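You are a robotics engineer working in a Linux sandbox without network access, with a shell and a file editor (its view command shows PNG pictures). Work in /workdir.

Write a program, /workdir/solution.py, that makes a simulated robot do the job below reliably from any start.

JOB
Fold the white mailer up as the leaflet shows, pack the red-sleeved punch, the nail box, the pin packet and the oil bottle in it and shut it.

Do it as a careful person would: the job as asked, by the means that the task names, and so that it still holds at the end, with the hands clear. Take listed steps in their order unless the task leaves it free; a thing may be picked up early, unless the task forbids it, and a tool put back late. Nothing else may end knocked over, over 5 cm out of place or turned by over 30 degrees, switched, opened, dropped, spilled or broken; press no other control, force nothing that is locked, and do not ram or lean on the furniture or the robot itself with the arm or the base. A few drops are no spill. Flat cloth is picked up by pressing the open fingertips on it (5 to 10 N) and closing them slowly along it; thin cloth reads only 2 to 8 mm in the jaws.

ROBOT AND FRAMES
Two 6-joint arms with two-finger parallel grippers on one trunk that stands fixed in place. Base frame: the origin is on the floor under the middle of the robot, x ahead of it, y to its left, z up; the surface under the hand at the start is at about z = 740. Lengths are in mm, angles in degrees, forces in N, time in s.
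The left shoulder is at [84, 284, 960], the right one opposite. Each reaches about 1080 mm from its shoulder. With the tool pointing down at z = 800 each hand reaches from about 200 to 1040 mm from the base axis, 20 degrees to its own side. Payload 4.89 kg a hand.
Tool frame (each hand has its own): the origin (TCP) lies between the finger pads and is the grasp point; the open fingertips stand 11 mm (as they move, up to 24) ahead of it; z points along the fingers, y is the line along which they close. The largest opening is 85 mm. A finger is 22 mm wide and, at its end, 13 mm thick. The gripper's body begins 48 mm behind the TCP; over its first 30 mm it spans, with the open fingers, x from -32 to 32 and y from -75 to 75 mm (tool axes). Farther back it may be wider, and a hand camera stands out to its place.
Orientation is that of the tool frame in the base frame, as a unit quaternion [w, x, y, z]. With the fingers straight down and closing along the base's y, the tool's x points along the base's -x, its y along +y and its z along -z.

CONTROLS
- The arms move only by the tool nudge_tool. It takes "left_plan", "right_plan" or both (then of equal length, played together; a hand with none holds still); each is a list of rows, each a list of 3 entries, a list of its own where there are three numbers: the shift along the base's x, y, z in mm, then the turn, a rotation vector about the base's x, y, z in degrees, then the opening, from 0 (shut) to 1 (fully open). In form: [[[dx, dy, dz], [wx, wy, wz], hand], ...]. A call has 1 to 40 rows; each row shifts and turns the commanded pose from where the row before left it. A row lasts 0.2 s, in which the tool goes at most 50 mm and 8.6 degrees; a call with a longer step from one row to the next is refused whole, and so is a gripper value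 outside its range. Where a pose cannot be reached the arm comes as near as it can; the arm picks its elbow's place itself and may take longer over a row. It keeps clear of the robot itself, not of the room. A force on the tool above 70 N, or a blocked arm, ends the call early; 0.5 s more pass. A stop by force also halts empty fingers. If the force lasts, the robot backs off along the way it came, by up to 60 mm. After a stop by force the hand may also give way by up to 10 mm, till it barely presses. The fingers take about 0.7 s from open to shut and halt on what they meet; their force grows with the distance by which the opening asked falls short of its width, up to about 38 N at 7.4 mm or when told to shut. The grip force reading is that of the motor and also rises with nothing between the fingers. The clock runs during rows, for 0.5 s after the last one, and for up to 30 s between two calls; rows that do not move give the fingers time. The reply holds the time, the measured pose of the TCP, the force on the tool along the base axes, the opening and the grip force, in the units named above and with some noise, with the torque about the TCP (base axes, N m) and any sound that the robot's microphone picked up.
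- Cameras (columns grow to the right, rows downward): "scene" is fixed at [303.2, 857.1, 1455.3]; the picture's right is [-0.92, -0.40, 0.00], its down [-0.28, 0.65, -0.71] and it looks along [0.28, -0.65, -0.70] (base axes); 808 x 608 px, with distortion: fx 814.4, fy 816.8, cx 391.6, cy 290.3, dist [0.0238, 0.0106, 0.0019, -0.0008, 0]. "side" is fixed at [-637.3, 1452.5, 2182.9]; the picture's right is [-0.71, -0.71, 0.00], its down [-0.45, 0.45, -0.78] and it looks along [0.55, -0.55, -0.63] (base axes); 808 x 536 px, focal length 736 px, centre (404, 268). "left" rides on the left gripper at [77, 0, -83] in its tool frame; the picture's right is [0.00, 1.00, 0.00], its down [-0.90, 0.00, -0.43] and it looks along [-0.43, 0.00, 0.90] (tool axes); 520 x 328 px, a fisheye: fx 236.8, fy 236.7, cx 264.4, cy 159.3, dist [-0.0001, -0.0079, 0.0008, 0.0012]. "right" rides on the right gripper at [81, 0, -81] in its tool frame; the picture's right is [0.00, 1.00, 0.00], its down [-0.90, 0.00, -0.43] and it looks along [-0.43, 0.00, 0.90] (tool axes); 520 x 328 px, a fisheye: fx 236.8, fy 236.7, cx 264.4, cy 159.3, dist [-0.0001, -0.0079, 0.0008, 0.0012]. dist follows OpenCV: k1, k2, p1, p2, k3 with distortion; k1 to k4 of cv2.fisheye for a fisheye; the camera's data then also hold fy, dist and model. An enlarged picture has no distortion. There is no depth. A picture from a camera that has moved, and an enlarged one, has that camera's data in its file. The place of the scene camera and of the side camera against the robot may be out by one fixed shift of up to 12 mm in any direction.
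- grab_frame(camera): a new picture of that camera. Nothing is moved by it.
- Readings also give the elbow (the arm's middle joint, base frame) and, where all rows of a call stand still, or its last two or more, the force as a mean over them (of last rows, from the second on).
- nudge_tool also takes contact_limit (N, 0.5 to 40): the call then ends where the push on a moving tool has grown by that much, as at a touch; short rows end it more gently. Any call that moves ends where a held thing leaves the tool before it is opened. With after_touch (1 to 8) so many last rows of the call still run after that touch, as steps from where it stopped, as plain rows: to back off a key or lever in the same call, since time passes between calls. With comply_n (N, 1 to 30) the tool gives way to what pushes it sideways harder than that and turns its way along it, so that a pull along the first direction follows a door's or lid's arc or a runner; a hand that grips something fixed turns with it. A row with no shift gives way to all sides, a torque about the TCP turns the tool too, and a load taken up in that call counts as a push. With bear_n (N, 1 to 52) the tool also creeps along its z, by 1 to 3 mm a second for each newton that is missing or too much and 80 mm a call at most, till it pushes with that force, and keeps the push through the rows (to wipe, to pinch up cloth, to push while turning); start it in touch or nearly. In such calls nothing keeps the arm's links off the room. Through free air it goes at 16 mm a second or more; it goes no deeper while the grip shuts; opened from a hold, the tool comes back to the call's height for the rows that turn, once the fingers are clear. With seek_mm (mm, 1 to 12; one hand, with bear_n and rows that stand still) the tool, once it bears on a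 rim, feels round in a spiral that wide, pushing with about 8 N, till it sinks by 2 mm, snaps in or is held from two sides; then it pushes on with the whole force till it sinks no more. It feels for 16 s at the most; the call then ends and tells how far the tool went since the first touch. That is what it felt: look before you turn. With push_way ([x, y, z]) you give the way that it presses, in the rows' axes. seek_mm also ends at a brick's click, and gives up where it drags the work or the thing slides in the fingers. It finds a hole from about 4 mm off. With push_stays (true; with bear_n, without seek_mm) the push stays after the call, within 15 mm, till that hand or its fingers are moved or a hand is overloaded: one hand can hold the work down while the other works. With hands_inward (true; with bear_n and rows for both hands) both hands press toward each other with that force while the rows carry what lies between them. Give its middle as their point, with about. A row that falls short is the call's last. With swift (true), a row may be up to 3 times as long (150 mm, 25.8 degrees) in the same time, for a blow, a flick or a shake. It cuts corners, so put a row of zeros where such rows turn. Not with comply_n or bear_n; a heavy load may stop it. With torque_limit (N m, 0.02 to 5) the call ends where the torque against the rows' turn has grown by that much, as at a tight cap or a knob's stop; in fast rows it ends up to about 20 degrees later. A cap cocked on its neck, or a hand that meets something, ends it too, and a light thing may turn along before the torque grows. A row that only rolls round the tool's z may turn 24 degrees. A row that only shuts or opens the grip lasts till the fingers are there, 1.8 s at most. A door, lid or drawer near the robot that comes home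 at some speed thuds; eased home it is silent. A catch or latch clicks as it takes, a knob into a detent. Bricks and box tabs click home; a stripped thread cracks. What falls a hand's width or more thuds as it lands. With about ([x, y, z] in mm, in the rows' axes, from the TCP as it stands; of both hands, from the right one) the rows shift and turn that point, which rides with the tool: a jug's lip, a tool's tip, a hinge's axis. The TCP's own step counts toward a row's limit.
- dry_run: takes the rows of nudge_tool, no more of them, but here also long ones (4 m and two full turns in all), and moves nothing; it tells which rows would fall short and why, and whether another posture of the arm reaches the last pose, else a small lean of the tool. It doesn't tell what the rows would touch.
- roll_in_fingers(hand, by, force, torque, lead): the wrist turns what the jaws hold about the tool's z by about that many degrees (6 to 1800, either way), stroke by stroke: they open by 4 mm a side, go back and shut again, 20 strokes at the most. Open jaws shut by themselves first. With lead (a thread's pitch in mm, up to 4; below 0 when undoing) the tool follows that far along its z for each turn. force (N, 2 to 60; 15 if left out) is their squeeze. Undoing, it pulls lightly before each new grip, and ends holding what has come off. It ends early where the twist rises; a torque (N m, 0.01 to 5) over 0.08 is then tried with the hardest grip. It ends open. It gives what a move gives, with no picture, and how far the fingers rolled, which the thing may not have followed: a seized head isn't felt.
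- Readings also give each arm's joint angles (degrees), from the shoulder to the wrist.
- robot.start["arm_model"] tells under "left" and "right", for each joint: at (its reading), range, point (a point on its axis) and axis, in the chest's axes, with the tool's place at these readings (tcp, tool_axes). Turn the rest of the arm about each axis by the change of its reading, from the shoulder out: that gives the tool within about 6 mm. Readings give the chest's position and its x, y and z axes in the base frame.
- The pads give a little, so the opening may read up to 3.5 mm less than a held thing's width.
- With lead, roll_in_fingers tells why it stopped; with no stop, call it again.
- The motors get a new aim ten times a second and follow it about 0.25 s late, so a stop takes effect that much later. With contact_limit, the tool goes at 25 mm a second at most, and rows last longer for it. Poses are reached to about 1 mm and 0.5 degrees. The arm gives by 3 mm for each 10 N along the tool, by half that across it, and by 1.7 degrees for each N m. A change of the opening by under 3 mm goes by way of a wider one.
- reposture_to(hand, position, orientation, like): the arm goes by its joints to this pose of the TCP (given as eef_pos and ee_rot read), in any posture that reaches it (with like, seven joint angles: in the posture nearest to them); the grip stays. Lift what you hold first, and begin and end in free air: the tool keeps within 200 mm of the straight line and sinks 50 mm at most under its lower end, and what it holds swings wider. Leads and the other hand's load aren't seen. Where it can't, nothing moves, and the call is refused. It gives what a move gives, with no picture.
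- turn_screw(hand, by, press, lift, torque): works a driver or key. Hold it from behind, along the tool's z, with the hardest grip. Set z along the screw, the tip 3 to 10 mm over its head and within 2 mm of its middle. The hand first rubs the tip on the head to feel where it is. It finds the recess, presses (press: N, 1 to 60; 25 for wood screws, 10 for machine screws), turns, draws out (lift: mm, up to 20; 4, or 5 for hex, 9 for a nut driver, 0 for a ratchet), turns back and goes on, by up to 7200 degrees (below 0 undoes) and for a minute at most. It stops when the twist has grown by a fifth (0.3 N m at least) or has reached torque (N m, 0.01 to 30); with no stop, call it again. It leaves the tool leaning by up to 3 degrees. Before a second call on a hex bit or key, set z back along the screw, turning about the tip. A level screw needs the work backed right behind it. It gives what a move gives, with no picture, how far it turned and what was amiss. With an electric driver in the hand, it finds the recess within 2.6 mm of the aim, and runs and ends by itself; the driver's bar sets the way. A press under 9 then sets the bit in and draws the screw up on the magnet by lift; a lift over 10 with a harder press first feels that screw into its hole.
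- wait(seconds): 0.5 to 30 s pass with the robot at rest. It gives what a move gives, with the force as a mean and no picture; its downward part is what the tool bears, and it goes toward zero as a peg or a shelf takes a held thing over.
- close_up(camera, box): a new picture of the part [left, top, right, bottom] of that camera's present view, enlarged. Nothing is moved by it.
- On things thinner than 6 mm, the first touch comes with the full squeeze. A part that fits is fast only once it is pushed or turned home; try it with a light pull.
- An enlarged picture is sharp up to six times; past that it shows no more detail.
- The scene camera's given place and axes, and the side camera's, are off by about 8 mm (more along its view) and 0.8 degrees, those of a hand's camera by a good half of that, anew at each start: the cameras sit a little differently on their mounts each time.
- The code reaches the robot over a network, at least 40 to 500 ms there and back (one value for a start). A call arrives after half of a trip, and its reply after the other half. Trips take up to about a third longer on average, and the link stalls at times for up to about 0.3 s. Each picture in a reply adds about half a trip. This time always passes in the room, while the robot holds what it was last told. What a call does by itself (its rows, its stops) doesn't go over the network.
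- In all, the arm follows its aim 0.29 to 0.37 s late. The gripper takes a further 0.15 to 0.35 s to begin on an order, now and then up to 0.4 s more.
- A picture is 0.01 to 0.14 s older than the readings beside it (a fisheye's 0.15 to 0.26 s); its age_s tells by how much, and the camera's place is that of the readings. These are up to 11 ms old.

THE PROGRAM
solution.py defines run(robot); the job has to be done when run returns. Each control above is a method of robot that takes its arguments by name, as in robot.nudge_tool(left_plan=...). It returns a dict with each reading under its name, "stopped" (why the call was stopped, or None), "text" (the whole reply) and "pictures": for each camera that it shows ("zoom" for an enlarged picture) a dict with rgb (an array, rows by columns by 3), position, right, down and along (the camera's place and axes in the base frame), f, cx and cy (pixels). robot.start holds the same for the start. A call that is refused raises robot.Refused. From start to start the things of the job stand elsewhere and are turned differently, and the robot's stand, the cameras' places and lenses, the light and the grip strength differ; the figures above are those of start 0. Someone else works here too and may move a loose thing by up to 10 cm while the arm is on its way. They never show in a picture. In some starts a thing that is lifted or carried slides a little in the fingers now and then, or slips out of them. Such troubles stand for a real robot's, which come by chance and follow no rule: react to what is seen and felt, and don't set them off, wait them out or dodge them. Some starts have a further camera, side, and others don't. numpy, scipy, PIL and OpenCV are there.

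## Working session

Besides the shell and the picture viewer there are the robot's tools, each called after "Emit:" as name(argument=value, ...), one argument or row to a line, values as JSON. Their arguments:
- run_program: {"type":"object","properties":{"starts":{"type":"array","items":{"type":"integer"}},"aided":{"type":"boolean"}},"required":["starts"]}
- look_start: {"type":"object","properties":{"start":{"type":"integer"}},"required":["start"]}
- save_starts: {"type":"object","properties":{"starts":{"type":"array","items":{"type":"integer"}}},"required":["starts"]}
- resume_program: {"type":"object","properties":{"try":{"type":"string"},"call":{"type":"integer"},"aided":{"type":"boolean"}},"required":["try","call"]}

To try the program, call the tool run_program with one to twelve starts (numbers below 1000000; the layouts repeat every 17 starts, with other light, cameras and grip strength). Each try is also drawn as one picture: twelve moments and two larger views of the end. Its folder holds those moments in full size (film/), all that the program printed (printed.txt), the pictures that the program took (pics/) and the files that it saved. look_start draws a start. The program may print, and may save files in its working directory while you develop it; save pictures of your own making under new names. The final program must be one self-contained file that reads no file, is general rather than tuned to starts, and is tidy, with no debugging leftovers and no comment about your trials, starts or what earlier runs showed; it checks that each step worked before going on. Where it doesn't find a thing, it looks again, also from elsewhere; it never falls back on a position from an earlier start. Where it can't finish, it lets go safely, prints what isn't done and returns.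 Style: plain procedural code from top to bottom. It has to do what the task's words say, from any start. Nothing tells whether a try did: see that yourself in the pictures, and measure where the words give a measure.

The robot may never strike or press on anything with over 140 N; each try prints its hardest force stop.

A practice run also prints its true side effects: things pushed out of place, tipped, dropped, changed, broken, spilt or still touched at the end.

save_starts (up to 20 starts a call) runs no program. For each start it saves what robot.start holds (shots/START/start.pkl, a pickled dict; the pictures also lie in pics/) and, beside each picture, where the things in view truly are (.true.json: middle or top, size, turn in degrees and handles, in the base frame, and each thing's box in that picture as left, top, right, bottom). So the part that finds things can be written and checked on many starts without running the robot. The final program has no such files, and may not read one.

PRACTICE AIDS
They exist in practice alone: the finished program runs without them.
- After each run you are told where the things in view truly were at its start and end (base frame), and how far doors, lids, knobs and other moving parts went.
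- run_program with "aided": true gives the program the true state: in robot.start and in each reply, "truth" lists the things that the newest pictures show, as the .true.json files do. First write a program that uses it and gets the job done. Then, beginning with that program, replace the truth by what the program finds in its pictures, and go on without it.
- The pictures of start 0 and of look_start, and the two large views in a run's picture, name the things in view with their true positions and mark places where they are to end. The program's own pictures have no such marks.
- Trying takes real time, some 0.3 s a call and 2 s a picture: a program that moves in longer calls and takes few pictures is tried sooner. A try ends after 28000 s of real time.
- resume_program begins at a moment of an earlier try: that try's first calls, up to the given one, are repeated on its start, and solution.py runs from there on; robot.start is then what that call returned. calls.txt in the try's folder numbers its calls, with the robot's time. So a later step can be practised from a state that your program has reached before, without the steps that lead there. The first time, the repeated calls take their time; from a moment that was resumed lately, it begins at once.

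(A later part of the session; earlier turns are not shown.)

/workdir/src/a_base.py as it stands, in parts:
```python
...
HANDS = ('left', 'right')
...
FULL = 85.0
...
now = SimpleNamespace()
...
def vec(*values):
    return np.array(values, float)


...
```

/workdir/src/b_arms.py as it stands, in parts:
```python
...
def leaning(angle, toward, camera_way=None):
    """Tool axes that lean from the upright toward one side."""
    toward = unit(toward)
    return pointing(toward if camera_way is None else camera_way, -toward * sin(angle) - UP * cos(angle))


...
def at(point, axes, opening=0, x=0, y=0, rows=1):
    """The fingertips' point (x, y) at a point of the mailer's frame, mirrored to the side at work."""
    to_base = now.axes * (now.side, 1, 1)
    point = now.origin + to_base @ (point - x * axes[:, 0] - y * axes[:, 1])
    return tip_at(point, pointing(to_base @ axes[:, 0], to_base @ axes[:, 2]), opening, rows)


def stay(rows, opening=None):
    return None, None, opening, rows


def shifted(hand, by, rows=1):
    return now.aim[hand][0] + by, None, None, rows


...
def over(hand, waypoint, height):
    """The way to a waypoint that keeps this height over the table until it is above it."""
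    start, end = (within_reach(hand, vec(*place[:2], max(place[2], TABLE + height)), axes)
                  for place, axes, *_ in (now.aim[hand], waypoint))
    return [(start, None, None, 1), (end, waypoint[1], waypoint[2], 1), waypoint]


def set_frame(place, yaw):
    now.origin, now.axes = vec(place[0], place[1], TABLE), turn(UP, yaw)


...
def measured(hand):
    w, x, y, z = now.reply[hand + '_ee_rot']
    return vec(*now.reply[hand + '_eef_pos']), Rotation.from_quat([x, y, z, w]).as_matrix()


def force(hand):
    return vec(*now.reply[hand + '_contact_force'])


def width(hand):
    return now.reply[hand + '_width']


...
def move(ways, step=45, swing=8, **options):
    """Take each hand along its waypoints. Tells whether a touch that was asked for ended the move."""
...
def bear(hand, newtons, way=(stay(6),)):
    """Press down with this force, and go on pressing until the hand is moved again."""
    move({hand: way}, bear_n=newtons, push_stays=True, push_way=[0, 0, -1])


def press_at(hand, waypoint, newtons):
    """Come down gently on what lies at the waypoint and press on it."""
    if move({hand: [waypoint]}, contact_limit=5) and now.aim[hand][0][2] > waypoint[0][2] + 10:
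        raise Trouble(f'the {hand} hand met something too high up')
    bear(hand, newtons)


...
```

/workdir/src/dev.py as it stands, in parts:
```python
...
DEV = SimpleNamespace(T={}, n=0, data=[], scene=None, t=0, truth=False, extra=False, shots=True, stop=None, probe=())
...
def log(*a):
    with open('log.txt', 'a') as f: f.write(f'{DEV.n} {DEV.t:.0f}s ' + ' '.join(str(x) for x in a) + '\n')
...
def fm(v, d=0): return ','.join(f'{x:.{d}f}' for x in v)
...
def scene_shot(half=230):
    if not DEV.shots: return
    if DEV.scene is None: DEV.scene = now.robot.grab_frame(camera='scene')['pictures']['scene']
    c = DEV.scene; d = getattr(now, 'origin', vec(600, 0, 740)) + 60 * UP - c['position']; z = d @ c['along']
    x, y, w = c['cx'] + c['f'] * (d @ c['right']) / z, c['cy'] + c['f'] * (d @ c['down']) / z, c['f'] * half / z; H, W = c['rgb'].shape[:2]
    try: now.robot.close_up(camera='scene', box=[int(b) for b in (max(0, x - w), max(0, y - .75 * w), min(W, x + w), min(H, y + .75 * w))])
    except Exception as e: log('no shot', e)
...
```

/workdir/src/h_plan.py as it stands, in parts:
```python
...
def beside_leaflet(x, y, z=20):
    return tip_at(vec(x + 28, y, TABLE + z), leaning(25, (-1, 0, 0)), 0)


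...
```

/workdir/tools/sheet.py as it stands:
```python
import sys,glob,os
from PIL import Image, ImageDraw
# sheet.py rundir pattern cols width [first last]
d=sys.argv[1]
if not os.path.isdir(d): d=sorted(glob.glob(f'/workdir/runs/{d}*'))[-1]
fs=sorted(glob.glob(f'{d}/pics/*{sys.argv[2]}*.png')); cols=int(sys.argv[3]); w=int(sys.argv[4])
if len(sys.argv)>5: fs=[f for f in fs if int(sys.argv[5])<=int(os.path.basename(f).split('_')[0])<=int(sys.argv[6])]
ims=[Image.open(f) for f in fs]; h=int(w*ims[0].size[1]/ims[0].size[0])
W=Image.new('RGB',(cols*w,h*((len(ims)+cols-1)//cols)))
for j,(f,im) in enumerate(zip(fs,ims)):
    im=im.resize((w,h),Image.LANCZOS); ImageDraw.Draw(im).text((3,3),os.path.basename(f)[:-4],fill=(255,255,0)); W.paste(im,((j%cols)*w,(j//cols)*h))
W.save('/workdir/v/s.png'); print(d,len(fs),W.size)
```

Emit:
run_program(
  starts=[1,15,8],
  aided=true,
)

```text
start 1: the program ran to its end; ended at 34 s after 10 calls; force stops 0; side effects: none; picture: runs/065_start1/film.png
truly, at the start (base frame, mm): white mailer middle [602.0, 94.0, 746.0], turned -121.0 degrees; red-sleeved punch middle [618.0, -274.0, 762.0], turned -29.0 degrees; white mailer inside top [606.0, 92.0, 748.0], turned -121.0 degrees; nail box middle [431.0, 204.0, 751.0], turned 145.0 degrees; pin packet middle [575.0, 490.0, 749.0], turned -137.0 degrees; oil bottle middle [489.0, 351.0, 749.0], turned 92.0 degrees; white mailer right inner wall middle [497.0, -83.0, 746.0], turned to 0.2 degrees (shut 90.0, open 0.0); white mailer right back ear middle [611.0, -64.0, 750.0], turned to -0.0 degrees (shut 90.0, open 0.0); white mailer right wall top middle [514.0, -55.0, 746.0], turned to 0.1 degrees (shut 90.0, open 0.0); white mailer right outer wall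 middle [531.0, -26.0, 746.0], turned to -0.7 degrees (shut 90.0, open 0.0); white mailer right lid wing middle [694.0, -100.0, 750.0], turned to -0.0 degrees (shut 90.0, open 0.0); punch rest middle [619.0, -273.0, 745.0], turned -29.0 degrees; leaflet middle [780.0, 513.0, 873.0], turned -92.0 degrees; white mailer right front ear middle [460.0, 26.0, 742.0], turned to 0.5 degrees (shut 90.0, open 0.0); white mailer back wall middle [679.0, 48.0, 750.0], turned to -2.8 degrees (shut 90.0, open 0.0); white mailer left front ear middle [594.0, 251.0, 742.0], turned to 0.3 degrees (shut 90.0, open 0.0)
truly, at the end (base frame, mm): white mailer middle [652.0, 101.0, 745.0], turned -114.0 degrees; red-sleeved punch middle [618.0, -274.0, 762.0], turned -29.0 degrees; white mailer inside top [655.0, 99.0, 746.0], turned -114.0 degrees; nail box middle [431.0, 204.0, 751.0], turned 145.0 degrees; pin packet middle [575.0, 490.0, 749.0], turned -137.0 degrees; oil bottle middle [489.0, 351.0, 749.0], turned 92.0 degrees; white mailer right inner wall middle [569.0, -88.0, 744.0], turned to 0.2 degrees (shut 90.0, open 0.0); white mailer right wall top middle [583.0, -57.0, 744.0], turned to 0.1 degrees (shut 90.0, open 0.0); white mailer right outer wall middle [596.0, -26.0, 744.0], turned to -0.4 degrees (shut 90.0, open 0.0); white mailer right back ear middle [680.0, -54.0, 748.0], turned to -0.0 degrees (shut 90.0, open 0.0); white mailer right front ear middle [519.0, 16.0, 742.0], turned to 0.5 degrees (shut 90.0, open 0.0); punch rest middle [619.0, -273.0, 745.0], turned -29.0 degrees; leaflet middle [804.0, 522.0, 873.0], turned -95.0 degrees; white mailer right lid wing middle [767.0, -80.0, 751.0], turned to -0.0 degrees (shut 90.0, open 0.0); white mailer back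 wall middle [734.0, 65.0, 748.0], turned to -0.5 degrees (shut 90.0, open 0.0); white mailer front wall middle [570.0, 137.0, 742.0], turned to 1.9 degrees (shut 90.0, open 0.0)
truly, parts that move: white mailer right inner wall turns from 90 (shut) to 0 (open) degrees: 0.2 at the start, 0.2 to 0.2 on the way, 0.2 at the end; white mailer right back ear turns from 90 (shut) to 0 (open) degrees: -0 at the start, -0 to -0 on the way, -0 at the end; white mailer right wall top turns from 90 (shut) to 0 (open) degrees: 0.1 at the start, 0.1 to 0.1 on the way, 0.1 at the end; white mailer right outer wall turns from 90 (shut) to 0 (open) degrees: -0.7 at the start, -0.7 to -0.7 on the way, -0.7 at the end; white mailer right lid wing turns from 90 (shut) to 0 (open) degrees: -0 at the start, -0 to -0 on the way, -0 at the end; white mailer right front ear turns from 90 (shut) to 0 (open) degrees: 0.5 at the start, 0.5 to 0.5 on the way, 0.5 at the end; white mailer back wall turns from 90 (shut) to 0 (open) degrees: -2.8 at the start, -2.8 to -2.8 on the way, -2.8 at the end; white mailer left front ear turns from 90 (shut) to 0 (open) degrees: 0.3 at the start, 0.3 to 0.3 on the way, 0.3 at the end

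start 15: the program ran to its end; ended at 71 s after 19 calls; force stops 0; side effects: none; picture: runs/065_start15/film.png
truly, at the start (base frame, mm): white mailer middle [673.0, -43.0, 743.0], turned -116.0 degrees; red-sleeved punch middle [755.0, -332.0, 762.0], turned 172.0 degrees; white mailer inside top [676.0, -45.0, 745.0], turned -116.0 degrees; nail box middle [452.0, 122.0, 751.0], turned -111.0 degrees; pin packet middle [527.0, 29.0, 749.0], turned 101.0 degrees; oil bottle middle [641.0, 225.0, 749.0], turned 2.0 degrees; leaflet middle [861.0, 334.0, 873.0], turned -89.0 degrees; white mailer right inner wall middle [581.0, -228.0, 743.0], turned to -0.0 degrees (shut 90.0, open 0.0); white mailer left inner wall middle [764.0, 142.0, 744.0], turned to 0.9 degrees (shut 90.0, open 0.0); white mailer right wall top middle [596.0, -198.0, 743.0], turned to -0.1 degrees (shut 90.0, open 0.0); white mailer left wall top middle [750.0, 112.0, 743.0], turned to -0.0 degrees (shut 90.0, open 0.0); white mailer left front ear middle [652.0, 114.0, 742.0], turned to 0.3 degrees (shut 90.0, open 0.0); white mailer right outer wall middle [611.0, -168.0, 743.0], turned to -0.0 degrees (shut 90.0, open 0.0); white mailer left outer wall middle [734.0, 82.0, 743.0], turned to -0.0 degrees (shut 90.0, open 0.0); white mailer right back ear middle [693.0, -200.0, 745.0], turned to -0.0 degrees (shut 90.0, open 0.0); white mailer right front ear middle [536.0, -121.0, 742.0], turned to 0.1 degrees (shut 90.0, open 0.0)
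truly, at the end (base frame, mm): white mailer middle [685.0, -38.0, 743.0], turned -116.0 degrees; red-sleeved punch middle [755.0, -332.0, 762.0], turned 172.0 degrees; white mailer inside top [689.0, -40.0, 745.0], turned -116.0 degrees; nail box middle [452.0, 122.0, 751.0], turned -111.0 degrees; pin packet middle [527.0, 29.0, 749.0], turned 101.0 degrees; oil bottle middle [641.0, 225.0, 749.0], turned 2.0 degrees; white mailer right inner wall middle [596.0, -224.0, 743.0], turned to -0.0 degrees (shut 90.0, open 0.0); white mailer right wall top middle [610.0, -194.0, 743.0], turned to -0.1 degrees (shut 90.0, open 0.0); white mailer right outer wall middle [625.0, -163.0, 743.0], turned to 0.0 degrees (shut 90.0, open 0.0); white mailer right front ear middle [549.0, -118.0, 742.0], turned to 0.1 degrees (shut 90.0, open 0.0); white mailer right back ear middle [708.0, -195.0, 744.0], turned to -0.0 degrees (shut 90.0, open 0.0); punch rest middle [755.0, -333.0, 745.0], turned 172.0 degrees; white mailer right lid wing middle [794.0, -224.0, 743.0], turned to -0.0 degrees (shut 90.0, open 0.0); leaflet middle [873.0, 337.0, 873.0], turned -92.0 degrees; white mailer front wall middle [605.0, 1.0, 742.0], turned to 1.4 degrees (shut 90.0, open 0.0); white mailer back wall middle [766.0, -77.0, 744.0], turned to -1.6 degrees (shut 90.0, open 0.0)
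truly, parts that move: white mailer right inner wall turns from 90 (shut) to 0 (open) degrees: -0 at the start, -0 to -0 on the way, -0 at the end; white mailer left inner wall turns from 90 (shut) to 0 (open) degrees: 0.9 at the start, 0.9 to 0.9 on the way, 0.9 at the end; white mailer right wall top turns from 90 (shut) to 0 (open) degrees: -0.1 at the start, -0.1 to -0.1 on the way, -0.1 at the end; white mailer left wall top turns from 90 (shut) to 0 (open) degrees: -0 at the start, -0 to -0 on the way, -0 at the end; white mailer left front ear turns from 90 (shut) to 0 (open) degrees: 0.3 at the start, 0.3 to 0.3 on the way, 0.3 at the end; white mailer right outer wall turns from 90 (shut) to 0 (open) degrees: -0 at the start, -0 to -0 on the way, -0 at the end; white mailer left outer wall turns from 90 (shut) to 0 (open) degrees: -0 at the start, -0 to -0 on the way, -0 at the end; white mailer right back ear turns from 90 (shut) to 0 (open) degrees: -0 at the start, -0 to -0 on the way, -0 at the end

start 8: the program ran to its end; ended at 11 s after 4 calls; force stops 0; side effects: none; picture: runs/065_start8/film.png
truly, at the start (base frame, mm): white mailer middle [770.0, -105.0, 742.0], turned -43.0 degrees; red-sleeved punch middle [691.0, -367.0, 762.0], turned -76.0 degrees; white mailer inside top [773.0, -102.0, 743.0], turned -43.0 degrees; nail box middle [575.0, 330.0, 751.0], turned 53.0 degrees; pin packet middle [575.0, 185.0, 749.0], turned 125.0 degrees; oil bottle middle [680.0, 142.0, 749.0], turned -89.0 degrees; punch rest middle [692.0, -367.0, 745.0], turned -76.0 degrees; white mailer left inner wall middle [620.0, 36.0, 742.0], turned to -0.0 degrees (shut 90.0, open 0.0); white mailer front wall middle [709.0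, -170.0, 742.0], turned to 0.0 degrees (shut 90.0, open 0.0); white mailer right front ear middle [805.0, -259.0, 742.0], turned to 0.0 degrees (shut 90.0, open 0.0); white mailer left wall top middle [644.0, 14.0, 742.0], turned to -0.0 degrees (shut 90.0, open 0.0); white mailer left back ear middle [735.0, 49.0, 743.0], turned to 0.0 degrees (shut 90.0, open 0.0); white mailer left front ear middle [614.0, -79.0, 742.0], turned to -0.0 degrees (shut 90.0, open 0.0); white mailer left lid wing middle [806.0, 107.0, 744.0], turned to 0.0 degrees (shut 90.0, open 0.0); white mailer left outer wall middle [669.0, -10.0, 742.0], turned to -0.0 degrees (shut 90.0, open 0.0); white mailer right outer wall middle [871.0, -201.0, 742.0], turned to 0.0 degrees (shut 90.0, open 0.0)
truly, at the end (base frame, mm): white mailer middle [770.0, -105.0, 742.0], turned -43.0 degrees; red-sleeved punch middle [691.0, -367.0, 762.0], turned -76.0 degrees; white mailer inside top [773.0, -102.0, 743.0], turned -43.0 degrees; nail box middle [575.0, 330.0, 751.0], turned 53.0 degrees; pin packet middle [575.0, 185.0, 749.0], turned 125.0 degrees; oil bottle middle [680.0, 142.0, 749.0], turned -89.0 degrees; punch rest middle [692.0, -367.0, 745.0], turned -76.0 degrees; white mailer front wall middle [709.0, -170.0, 742.0], turned to 0.0 degrees (shut 90.0, open 0.0); white mailer right front ear middle [805.0, -259.0, 742.0], turned to 0.0 degrees (shut 90.0, open 0.0); white mailer left front ear middle [614.0, -79.0, 742.0], turned to -0.0 degrees (shut 90.0, open 0.0); white mailer right outer wall middle [871.0, -201.0, 742.0], turned to 0.0 degrees (shut 90.0, open 0.0); white mailer right wall top middle [896.0, -224.0, 742.0], turned to -0.0 degrees (shut 90.0, open 0.0); white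 mailer right inner wall middle [920.0, -247.0, 742.0], turned to -0.0 degrees (shut 90.0, open 0.0); white mailer left outer wall middle [669.0, -10.0, 742.0], turned to -0.0 degrees (shut 90.0, open 0.0); white mailer left lid wing middle [806.0, 107.0, 744.0], turned to 0.0 degrees (shut 90.0, open 0.0); white mailer left back ear middle [735.0, 49.0, 743.0], turned to 0.0 degrees (shut 90.0, open 0.0)
truly, parts that move: white mailer left inner wall turns from 90 (shut) to 0 (open) degrees: -0 at the start, -0 to -0 on the way, -0 at the end; white mailer front wall turns from 90 (shut) to 0 (open) degrees: 0 at the start, 0 to 0 on the way, 0 at the end; white mailer right front ear turns from 90 (shut) to 0 (open) degrees: 0 at the start, 0 to 0 on the way, 0 at the end; white mailer left wall top turns from 90 (shut) to 0 (open) degrees: -0 at the start, -0 to -0 on the way, -0 at the end; white mailer left back ear turns from 90 (shut) to 0 (open) degrees: 0 at the start, 0 to 0 on the way, 0 at the end; white mailer left front ear turns from 90 (shut) to 0 (open) degrees: -0 at the start, -0 to -0 on the way, -0 at the end; white mailer left lid wing turns from 90 (shut) to 0 (open) degrees: 0 at the start, 0 to 0 on the way, 0 at the end; white mailer left outer wall turns from 90 (shut) to 0 (open) degrees: -0 at the start, -0 to -0 on the way, -0 at the end
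```

```bash
cd /workdir && ./lg 065 170
```

```text
065_start1 14:21
2 2s M [604.0, 96.0, 746.0] -121.0 3 L [784.0, 514.0, 873.0] -93.0 2.4
4 10s M [626.0, 98.0, 744.0] -118.0 2 L [797.0, 517.0, 873.0] -95.0 10.2
6 18s M [652.0, 99.0, 747.0] -113.0 4 L [803.0, 521.0, 873.0] -95.0 18.1
8 26s M [652.0, 101.0, 745.0] -114.0 2 L [804.0, 522.0, 873.0] -95.0 26.0
10 34s M [652.0, 101.0, 745.0] -114.0 2 L [804.0, 522.0, 873.0] -95.0 33.8
065_start15 14:21
2 3s M [674.0, -42.0, 743.0] -116.0 2 L [862.0, 334.0, 873.0] -90.0 2.6
4 10s M [676.0, -40.0, 743.0] -116.0 2 L [866.0, 335.0, 873.0] -90.0 10.3
6 18s M [677.0, -38.0, 743.0] -116.0 2 L [870.0, 336.0, 873.0] -91.0 17.9
8 26s M [678.0, -36.0, 743.0] -116.0 2 L [873.0, 337.0, 873.0] -92.0 25.6
10 33s M [680.0, -36.0, 743.0] -116.0 2 L [873.0, 337.0, 873.0] -92.0 33.2
12 41s M [681.0, -37.0, 743.0] -116.0 2 L [873.0, 337.0, 873.0] -92.0 40.9
14 48s M [682.0, -37.0, 743.0] -116.0 1 L [873.0, 337.0, 873.0] -92.0 48.5
16 56s M [683.0, -37.0, 743.0] -116.0 1 L [873.0, 337.0, 873.0] -92.0 56.1
18 64s M [684.0, -38.0, 743.0] -116.0 1 L [873.0, 337.0, 873.0] -92.0 63.8
065_start8 14:21
2 3s M [770.0, -105.0, 742.0] -43.0 0 L None None None
4 10s M [770.0, -105.0, 742.0] -43.0 0 L None None None
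```

```bash
cd /workdir
cat > e/opt.py <<'EOF'
def real_run(robot):
    vars(now).update(robot=robot, reply=robot.start, held={}, clicks=0, rehearsal=None, wood={}, calibrated=False,
                     mount={hand: np.zeros(6) for hand in HANDS}, side=1, things={})
    now.aim = {hand: (*measured(hand), min(FULL, width(hand))) for hand in HANDS}
    def true():
        m = DEV.T['white mailer']; set_frame(m['centre'], m['yaw'])
    def slots(h, o=26, rows=1, u=101):
        return at((u, 0, h), leaning(45, (1, 0, 0), (-1, 0, 0)), o, x=-11, rows=rows)
    true()
    x, y = 772, 122
    move({'right': over('right', slots(24, 48, u=99), 160), 'left': over('left', beside_leaflet(x, y - 35, 110), 150)})
    true()
    press_at('right', slots(7, 48, u=99), 5)
    bear('right', 5, [shifted('right', 6 * now.axes[:, 0], 4), shifted('right', 0, 4), stay(8, 26), stay(4)])
    log('width', width('right'))
    if width('right') < 33: return
    move({'left': [beside_leaflet(x, y - 35), beside_leaflet(x, y - 13, 20)]}, step=15)
    m0 = vec(*DEV.T['white mailer']['centre'])
    for d in range(8, 100, 8):
        bear('right', 20, [shifted('right', vec(-1.5, -8, 0), 4), stay(2)])
        m = vec(*DEV.T['white mailer']['centre']) - m0
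        log(d, 'L', fm(force('left')), 'R', fm(force('right')), 'w', width('right'), 'M', fm(m), DEV.T['white mailer']['yaw'])
        if width('right') < 33: break
    scene_shot(300)
    robot.grab_frame(camera='left'); log(DEV.T['leaflet'])
def withdraw(): scene_shot(300)
EOF
./mk2 src/dev.py e/opt.py
```

```text
1718 solution.py
```

Emit:
run_program(
  starts=[15],
  aided=true,
)

```text
start 15: the program ran to its end; ended at 31 s after 15 calls; force stops 1, the hardest at 72 N; side effects: set box is still touched; set box leaflet is still touched; picture: runs/066_start15/film.png
truly, at the start (base frame, mm): white mailer middle [673.0, -43.0, 743.0], turned -116.0 degrees; red-sleeved punch middle [755.0, -332.0, 762.0], turned 172.0 degrees; white mailer inside top [676.0, -45.0, 745.0], turned -116.0 degrees; nail box middle [452.0, 122.0, 751.0], turned -111.0 degrees; pin packet middle [527.0, 29.0, 749.0], turned 101.0 degrees; oil bottle middle [641.0, 225.0, 749.0], turned 2.0 degrees; leaflet middle [861.0, 334.0, 873.0], turned -89.0 degrees; white mailer right inner wall middle [581.0, -228.0, 743.0], turned to -0.0 degrees (shut 90.0, open 0.0); white mailer left inner wall middle [764.0, 142.0, 744.0], turned to 0.9 degrees (shut 90.0, open 0.0); white mailer right wall top middle [596.0, -198.0, 743.0], turned to -0.1 degrees (shut 90.0, open 0.0); white mailer left wall top middle [750.0, 112.0, 743.0], turned to -0.0 degrees (shut 90.0, open 0.0); white mailer left front ear middle [652.0, 114.0, 742.0], turned to 0.3 degrees (shut 90.0, open 0.0); white mailer right outer wall middle [611.0, -168.0, 743.0], turned to -0.0 degrees (shut 90.0, open 0.0); white mailer left outer wall middle [734.0, 82.0, 743.0], turned to -0.0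 degrees (shut 90.0, open 0.0); white mailer right back ear middle [693.0, -200.0, 745.0], turned to -0.0 degrees (shut 90.0, open 0.0); white mailer right front ear middle [536.0, -121.0, 742.0], turned to 0.1 degrees (shut 90.0, open 0.0)
truly, at the end (base frame, mm): white mailer middle [668.0, -75.0, 744.0], turned -115.0 degrees; red-sleeved punch middle [755.0, -332.0, 762.0], turned 172.0 degrees; white mailer inside top [672.0, -77.0, 746.0], turned -115.0 degrees; nail box middle [452.0, 122.0, 751.0], turned -111.0 degrees; pin packet middle [527.0, 29.0, 749.0], turned 101.0 degrees; oil bottle middle [641.0, 225.0, 749.0], turned 2.0 degrees; white mailer right outer wall middle [610.0, -202.0, 742.0], turned to 1.2 degrees (shut 90.0, open 0.0); white mailer left inner wall middle [754.0, 112.0, 748.0], turned to -1.1 degrees (shut 90.0, open 0.0); white mailer left wall top middle [740.0, 82.0, 748.0], turned to -0.9 degrees (shut 90.0, open 0.0); white mailer right wall top middle [596.0, -232.0, 742.0], turned to -0.1 degrees (shut 90.0, open 0.0); white mailer left outer wall middle [726.0, 51.0, 747.0], turned to 0.9 degrees (shut 90.0, open 0.0); white mailer left back ear middle [803.0, 8.0, 747.0], turned to -0.0 degrees (shut 90.0, open 0.0); white mailer right front ear middle [534.0, -158.0, 742.0], turned to 1.4 degrees (shut 90.0, open 0.0); white mailer right back ear middle [694.0, -231.0, 742.0], turned to 1.3 degrees (shut 90.0, open 0.0); white mailer right inner wall middle [583.0, -263.0, 742.0], turned to -0.0 degrees (shut 90.0, open 0.0); white mailer left front ear middle [642.0, 81.0, 747.0], turned to 0.3 degrees (shut 90.0, open 0.0)
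truly, parts that move: white mailer right inner wall turns from 90 (shut) to 0 (open) degrees: -0 at the start, -0 to -0 on the way, -0 at the end; white mailer left inner wall turns from 90 (shut) to 0 (open) degrees: 0.9 at the start, 0.9 to 0.9 on the way, 0.9 at the end; white mailer right wall top turns from 90 (shut) to 0 (open) degrees: -0.1 at the start, -0.1 to -0.1 on the way, -0.1 at the end; white mailer left wall top turns from 90 (shut) to 0 (open) degrees: -0 at the start, -0 to -0 on the way, -0 at the end; white mailer left front ear turns from 90 (shut) to 0 (open) degrees: 0.3 at the start, 0.3 to 0.3 on the way, 0.3 at the end; white mailer right outer wall turns from 90 (shut) to 0 (open) degrees: -0 at the start, -0 to -0 on the way, -0 at the end; white mailer left outer wall turns from 90 (shut) to 0 (open) degrees: -0 at the start, -0 to -0 on the way, -0 at the end; white mailer right back ear turns from 90 (shut) to 0 (open) degrees: -0 at the start, -0 to -0 on the way, -0 at the end
STOP stopped in row 5 (right hand): the force on the tool passed its limit at 72 N (the readings are from after the stop); the commanded pose is now the measured one
```

```bash
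cd /workdir && ./lg 066 170; python3 tools/sheet.py 066 zoom 1 800
```

```text
066_start15 14:26
4 14s width 36.7
6 18s 8 L -1,-1,2 R 2,10,21 w 36.7 M 0,-5,0 -116.0
7 20s 16 L -5,-10,2 R 6,17,21 w 36.7 M -1,-10,1 -116.0
8 22s 24 L -9,-18,2 R 11,25,20 w 36.7 M -2,-15,1 -116.0
9 24s 32 L -12,-27,2 R 13,33,21 w 36.7 M -4,-20,1 -116.0
10 26s 40 L -16,-34,3 R 17,41,20 w 36.7 M -5,-25,1 -115.0
11 28s 48 L -16,-42,3 R 21,49,21 w 36.7 M -6,-30,1 -115.0
12 30s 56 L -21,-51,4 R 24,55,20 w 36.7 M -8,-36,1 -115.0
13 31s    * bear:262<real_run:1712<run:1689 row 5 (right hand): the force on the tool passed its limit at 72 N (t
13 31s PRINT STOP stopped in row 5 (right hand): the force on the tool passed its limit at 72 N (the readings are from after the stop); the commanded pose is now the meas
STOP stopped in row 5 (right hand): the force on the tool passed its limit at 72 N (the readings are from after the stop); the commanded pose is now the measured one
/workdir/runs/066_start15 1 (800, 602)
```

View /workdir/v/s.png

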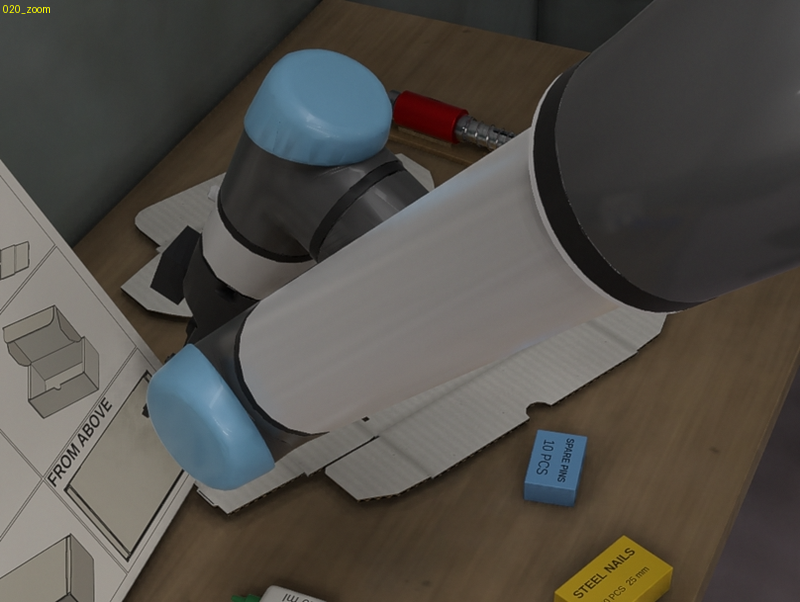

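```bash
cd /workdir && cat src/a_base.py src/b_arms.py
```

```text
"""Fold the white mailer, pack the four things in it and shut it.

Lengths are in mm and angles in degrees. The mailer's own frame has its origin on the table under
the middle of its floor, u along the front wall to the right, v toward the lid and z up.
"""
import re
from types import SimpleNamespace

import cv2
import numpy as np
from scipy.spatial.transform import Rotation

HANDS = ('left', 'right')
TABLE = 740.0
CARD = 3.0
FULL = 85.0
UP = np.array([0.0, 0.0, 1.0])
FEET = {'left': np.array([60.0, 420.0, 960.0]), 'right': np.array([60.0, -420.0, 960.0])}

now = SimpleNamespace()


class Trouble(Exception):
    """A step that could not be done."""


# ---------------------------------------------------------------- geometry

def vec(*values):
    return np.array(values, float)


def unit(v):
    v = np.asarray(v, float)
    return v / np.linalg.norm(v, axis=-1, keepdims=True)


def sin(angle):
    return np.sin(np.radians(angle))


def cos(angle):
    return np.cos(np.radians(angle))


def wrap(angle):
    return (angle + 180) % 360 - 180


def heading(v):
    return np.degrees(np.arctan2(v[1], v[0]))


def flat(angle):
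    return vec(cos(angle), sin(angle), 0)


def turn(axis, angle):
    return spin(unit(axis) * np.radians(angle))


def spin(rotvec):
    return Rotation.from_rotvec(rotvec).as_matrix()


def grid(*axes):
    return np.stack(np.meshgrid(*axes, indexing='ij'), -1).reshape(-1, len(axes)).astype(float)


# ---------------------------------------------------------------- tool poses
# A waypoint is (place, axes, opening, least number of rows); None keeps what was before.

def pointing(camera_way, z=(0, 0, -1)):
    """Tool axes with the fingers along z and the camera on the given side."""
    z = unit(z)
    x = unit(camera_way - z * (z @ camera_way))
    return np.stack([x, np.cross(z, x), z], 1)


def leaning(angle, toward, camera_way=None):
    """Tool axes that lean from the upright toward one side."""
    toward = unit(toward)
    return pointing(toward if camera_way is None else camera_way, -toward * sin(angle) - UP * cos(angle))


def rolled(angle):
    """Upright tool axes; at zero the camera is on the robot's side."""
    return pointing(-flat(angle))


UPRIGHT = pointing((0, -1, 0))


def finger_reach(opening):
    """How far the fingertips stand ahead of the TCP."""
    return np.sqrt(57.2 ** 2 - (opening / 2 - 5.7) ** 2) - 32.8


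def tip_at(point, axes, opening, rows=1):
    return point - axes[:, 2] * finger_reach(opening), axes, opening, rows


def at(point, axes, opening=0, x=0, y=0, rows=1):
    """The fingertips' point (x, y) at a point of the mailer's frame, mirrored to the side at work."""
    to_base = now.axes * (now.side, 1, 1)
    point = now.origin + to_base @ (point - x * axes[:, 0] - y * axes[:, 1])
    return tip_at(point, pointing(to_base @ axes[:, 0], to_base @ axes[:, 2]), opening, rows)


def stay(rows, opening=None):
    return None, None, opening, rows


def shifted(hand, by, rows=1):
    return now.aim[hand][0] + by, None, None, rows


def within_reach(hand, place, axes):
    """The place, drawn toward the arm's foot as far as the arm needs."""
    places = place + np.outer(np.arange(0, 200, 10), unit((FEET[hand] - place) * (1, 1, 0)))
    strains = posture(hand, places, axes)[0]
    return places[np.argmax(strains < strains.min() + 1)] if np.linalg.norm(place - FEET[hand]) > 600 else place


def over(hand, waypoint, height):
    """The way to a waypoint that keeps this height over the table until it is above it."""
    start, end = (within_reach(hand, vec(*place[:2], max(place[2], TABLE + height)), axes)
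                  for place, axes, *_ in (now.aim[hand], waypoint))
    return [(start, None, None, 1), (end, waypoint[1], waypoint[2], 1), waypoint]


def set_frame(place, yaw):
    now.origin, now.axes = vec(place[0], place[1], TABLE), turn(UP, yaw)


def work_on(side):
    """Choose the right (1) or left (-1) side. Returns the hand that holds and the hand that folds."""
    now.side = side
    return HANDS[::side]


# ---------------------------------------------------------------- arms

def posture(hand, place, axes):
    """How far past its easy range the arm is at these poses, its last joint's angle, and its wrist's parts."""
    side = 1 if hand == 'left' else -1
    z = axes[..., 2]
    wrist = place - 242 * z
    out = wrist - FEET[hand]
    bearing = np.arctan2(out[..., 1], out[..., 0])
    bearing += side * np.arcsin(134 / np.maximum(np.hypot(out[..., 0], out[..., 1]), 134))
    normal = np.stack([-np.sin(bearing), np.cos(bearing), 0 * bearing], -1)
    link = unit(np.cross(z, normal) + 1e-9)
    span = np.linalg.norm(out - 100 * link + 134 * side * normal, axis=-1)
    roll = np.degrees(np.arctan2((np.cross(link, axes[..., 0]) * z).sum(-1), -(link * axes[..., 0]).sum(-1)))
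    strain = np.maximum.reduce([span - 795, 225 - span, 3 * (abs(roll) - 160), 0 * span])
    return strain, roll, np.stack([wrist, wrist - 100 * link, wrist - 100 * link + 134 * side * normal], -2)


def measured(hand):
    w, x, y, z = now.reply[hand + '_ee_rot']
    return vec(*now.reply[hand + '_eef_pos']), Rotation.from_quat([x, y, z, w]).as_matrix()


def force(hand):
    return vec(*now.reply[hand + '_contact_force'])


def width(hand):
    return now.reply[hand + '_width']


def resync(hand, share=1.0):
    """Bring the kept aim in line with the measured pose, less what the arm gives under its load."""
    (place, axes), push, (aim_place, aim_axes, opening) = measured(hand), force(hand), now.aim[hand]
    if np.linalg.norm(push) > 2.5:
        place = place - 0.15 * push - 0.15 * (push @ axes[:, 2]) * axes[:, 2]
    off = Rotation.from_matrix(axes @ aim_axes.T).as_rotvec()
    now.aim[hand] = aim_place + share * (place - aim_place), spin(share * off) @ aim_axes, opening


def lean_and_roll(axes):
    across = np.cross(-UP, axes[:, 2])
    lean = unit(across + 1e-12) * np.arctan2(np.linalg.norm(across), -axes[2, 2])
    return lean, heading(-spin(-lean) @ axes[:, 0])


def interpolate(hand, way, step, swing):
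    """One pose for each row along the waypoints. The tool rolls the way that its last joint allows."""
    (place, axes, opening), poses = now.aim[hand], []
    for waypoint in way:
        goal, goal_axes, goal_opening = (old if new is None else new for old, new in zip((place, axes, opening), waypoint))
        (lean, roll), (goal_lean, goal_roll) = lean_and_roll(axes), lean_and_roll(goal_axes)
        joint = posture(hand, goal, goal_axes)[1] - posture(hand, place, axes)[1]
        roll_by = joint + wrap(goal_roll - roll - joint)
        count = int(max(waypoint[3], np.ceil(np.linalg.norm(goal - place) / step), np.ceil(abs(roll_by) / swing)))
        while True:
            parts = np.linspace(0, 1, count + 1)
            turns = [spin(lean + (goal_lean - lean) * t) @ rolled(roll + roll_by * t) for t in parts]
            if Rotation.from_matrix([b @ a.T for a, b in zip(turns, turns[1:])]).magnitude().max() <= np.radians(swing):
                break
            count += 1
        poses += [(place + (goal - place) * t, r, opening + (goal_opening - opening) * t) for t, r in zip(parts[1:], turns[1:])]
        place, axes, opening = goal, goal_axes, goal_opening
    return poses


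def rows_for(hand, poses):
    return [[(b[0] - a[0]).tolist(), Rotation.from_matrix(b[1] @ a[1].T).as_rotvec(degrees=True).tolist(),
             float(np.clip(b[2] / FULL, 0, 1))] for a, b in zip([now.aim[hand]] + poses, poses)]


def move(ways, step=45, swing=8, **options):
    """Take each hand along its waypoints. Tells whether a touch that was asked for ended the move."""
    plans = {hand: interpolate(hand, way, step, swing) for hand, way in ways.items()}
    if now.rehearsal is not None:
        for hand, plan in plans.items():
            now.rehearsal[hand] += plan
            now.aim[hand] = plan[-1]
        return False
    while any(plans.values()):
        count = min(40, max(map(len, plans.values())))
        for hand, plan in plans.items():
            plan += [(plan or [now.aim[hand]])[-1]] * (count - len(plan))
        try:
            now.reply = now.robot.nudge_tool(**{hand + '_plan': rows_for(hand, plan[:count])
                                                for hand, plan in plans.items()}, **options)
        except now.robot.Refused as refusal:
            raise Trouble(f'a move was refused: {refusal}')
        text, stopped = now.reply['text'], now.reply['stopped'] or ''
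        row = re.search(r'row (\d+)', stopped)
        count = int(np.clip(int(row.group(1)), 1, count)) if row else count
        now.clicks += text.count('click')
        for hand, plan in plans.items():
            now.aim[hand] = plan[count - 1]
            if stopped or 'bear_n' in options or 'out of reach' in text:
                resync(hand)
            elif np.linalg.norm(force(hand)) < 2.5:
                resync(hand, 0.3)
            plan[:count] = interpolate(hand, [plan[count - 1] + (1,)], step, swing) if stopped else []
        for hand, least in list(now.held.items()):
            if width(hand) < least:
                del now.held[hand]
                raise Trouble(f'the {hand} hand lost its hold')
        if 'out of reach' in text:
            raise Trouble('a pose was out of reach')
        if 'as was asked' in stopped:
            return True
        if stopped and 'held thing' not in stopped:
            raise Trouble(stopped)
    return False


def feel_along(hand, way, limit=12):
    """Go slowly along a way that should be free."""
    if move({hand: way}, contact_limit=limit):
        raise Trouble(f'the {hand} hand met something in its way')


def bear(hand, newtons, way=(stay(6),)):
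    """Press down with this force, and go on pressing until the hand is moved again."""
    move({hand: way}, bear_n=newtons, push_stays=True, push_way=[0, 0, -1])


def press_at(hand, waypoint, newtons):
    """Come down gently on what lies at the waypoint and press on it."""
    if move({hand: [waypoint]}, contact_limit=5) and now.aim[hand][0][2] > waypoint[0][2] + 10:
        raise Trouble(f'the {hand} hand met something too high up')
    bear(hand, newtons)


def check_hold(hand, least, most, what):
    """Make sure that the jaws have shut on a thing this wide, and watch the hold from now on."""
    if now.rehearsal is None:
        if not least <= width(hand) <= most:
            raise Trouble(f'the {hand} hand missed {what}')
        now.held[hand] = least


def let_go(hand, opening, lift=110):
    now.held.pop(hand, None)
    move({hand: [shifted(hand, 3 * UP), stay(3, opening), shifted(hand, lift * UP, 3)]})


def park(hand):
    move({hand: over(hand, (vec(430, 500 if hand == 'left' else -500, 1060), rolled(0), FULL, 1), 320)})


def withdraw():
    """Put down what is held, open a little and draw both hands back the way that their fingers point."""
    for hand in HANDS:
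        if now.aim[hand][0][2] > TABLE + 280 and hand not in now.held:
            continue
        try:
            if now.held.pop(hand, None) and force(hand)[2] < 3:
                move({hand: [shifted(hand, (TABLE + 5 - now.aim[hand][0][2]) * UP)]}, contact_limit=5)
            back = -50 * now.aim[hand][1][:, 2]
            move({hand: [shifted(hand, 2 * UP), stay(3, min(FULL, width(hand) + 10)), shifted(hand, back, 5),
                         shifted(hand, back + 60 * UP, 3)]})
        except Trouble as trouble:
            print(f'withdraw: {trouble}')


def attempt(step, *arguments):
    """Do a step and tell whether it ran to its end. If not, the hands are drawn clear."""
    try:
        step(*arguments)
        return True
    except Trouble as trouble:
        print(f'{step.__name__}: {trouble}')
        withdraw()
        return False
```

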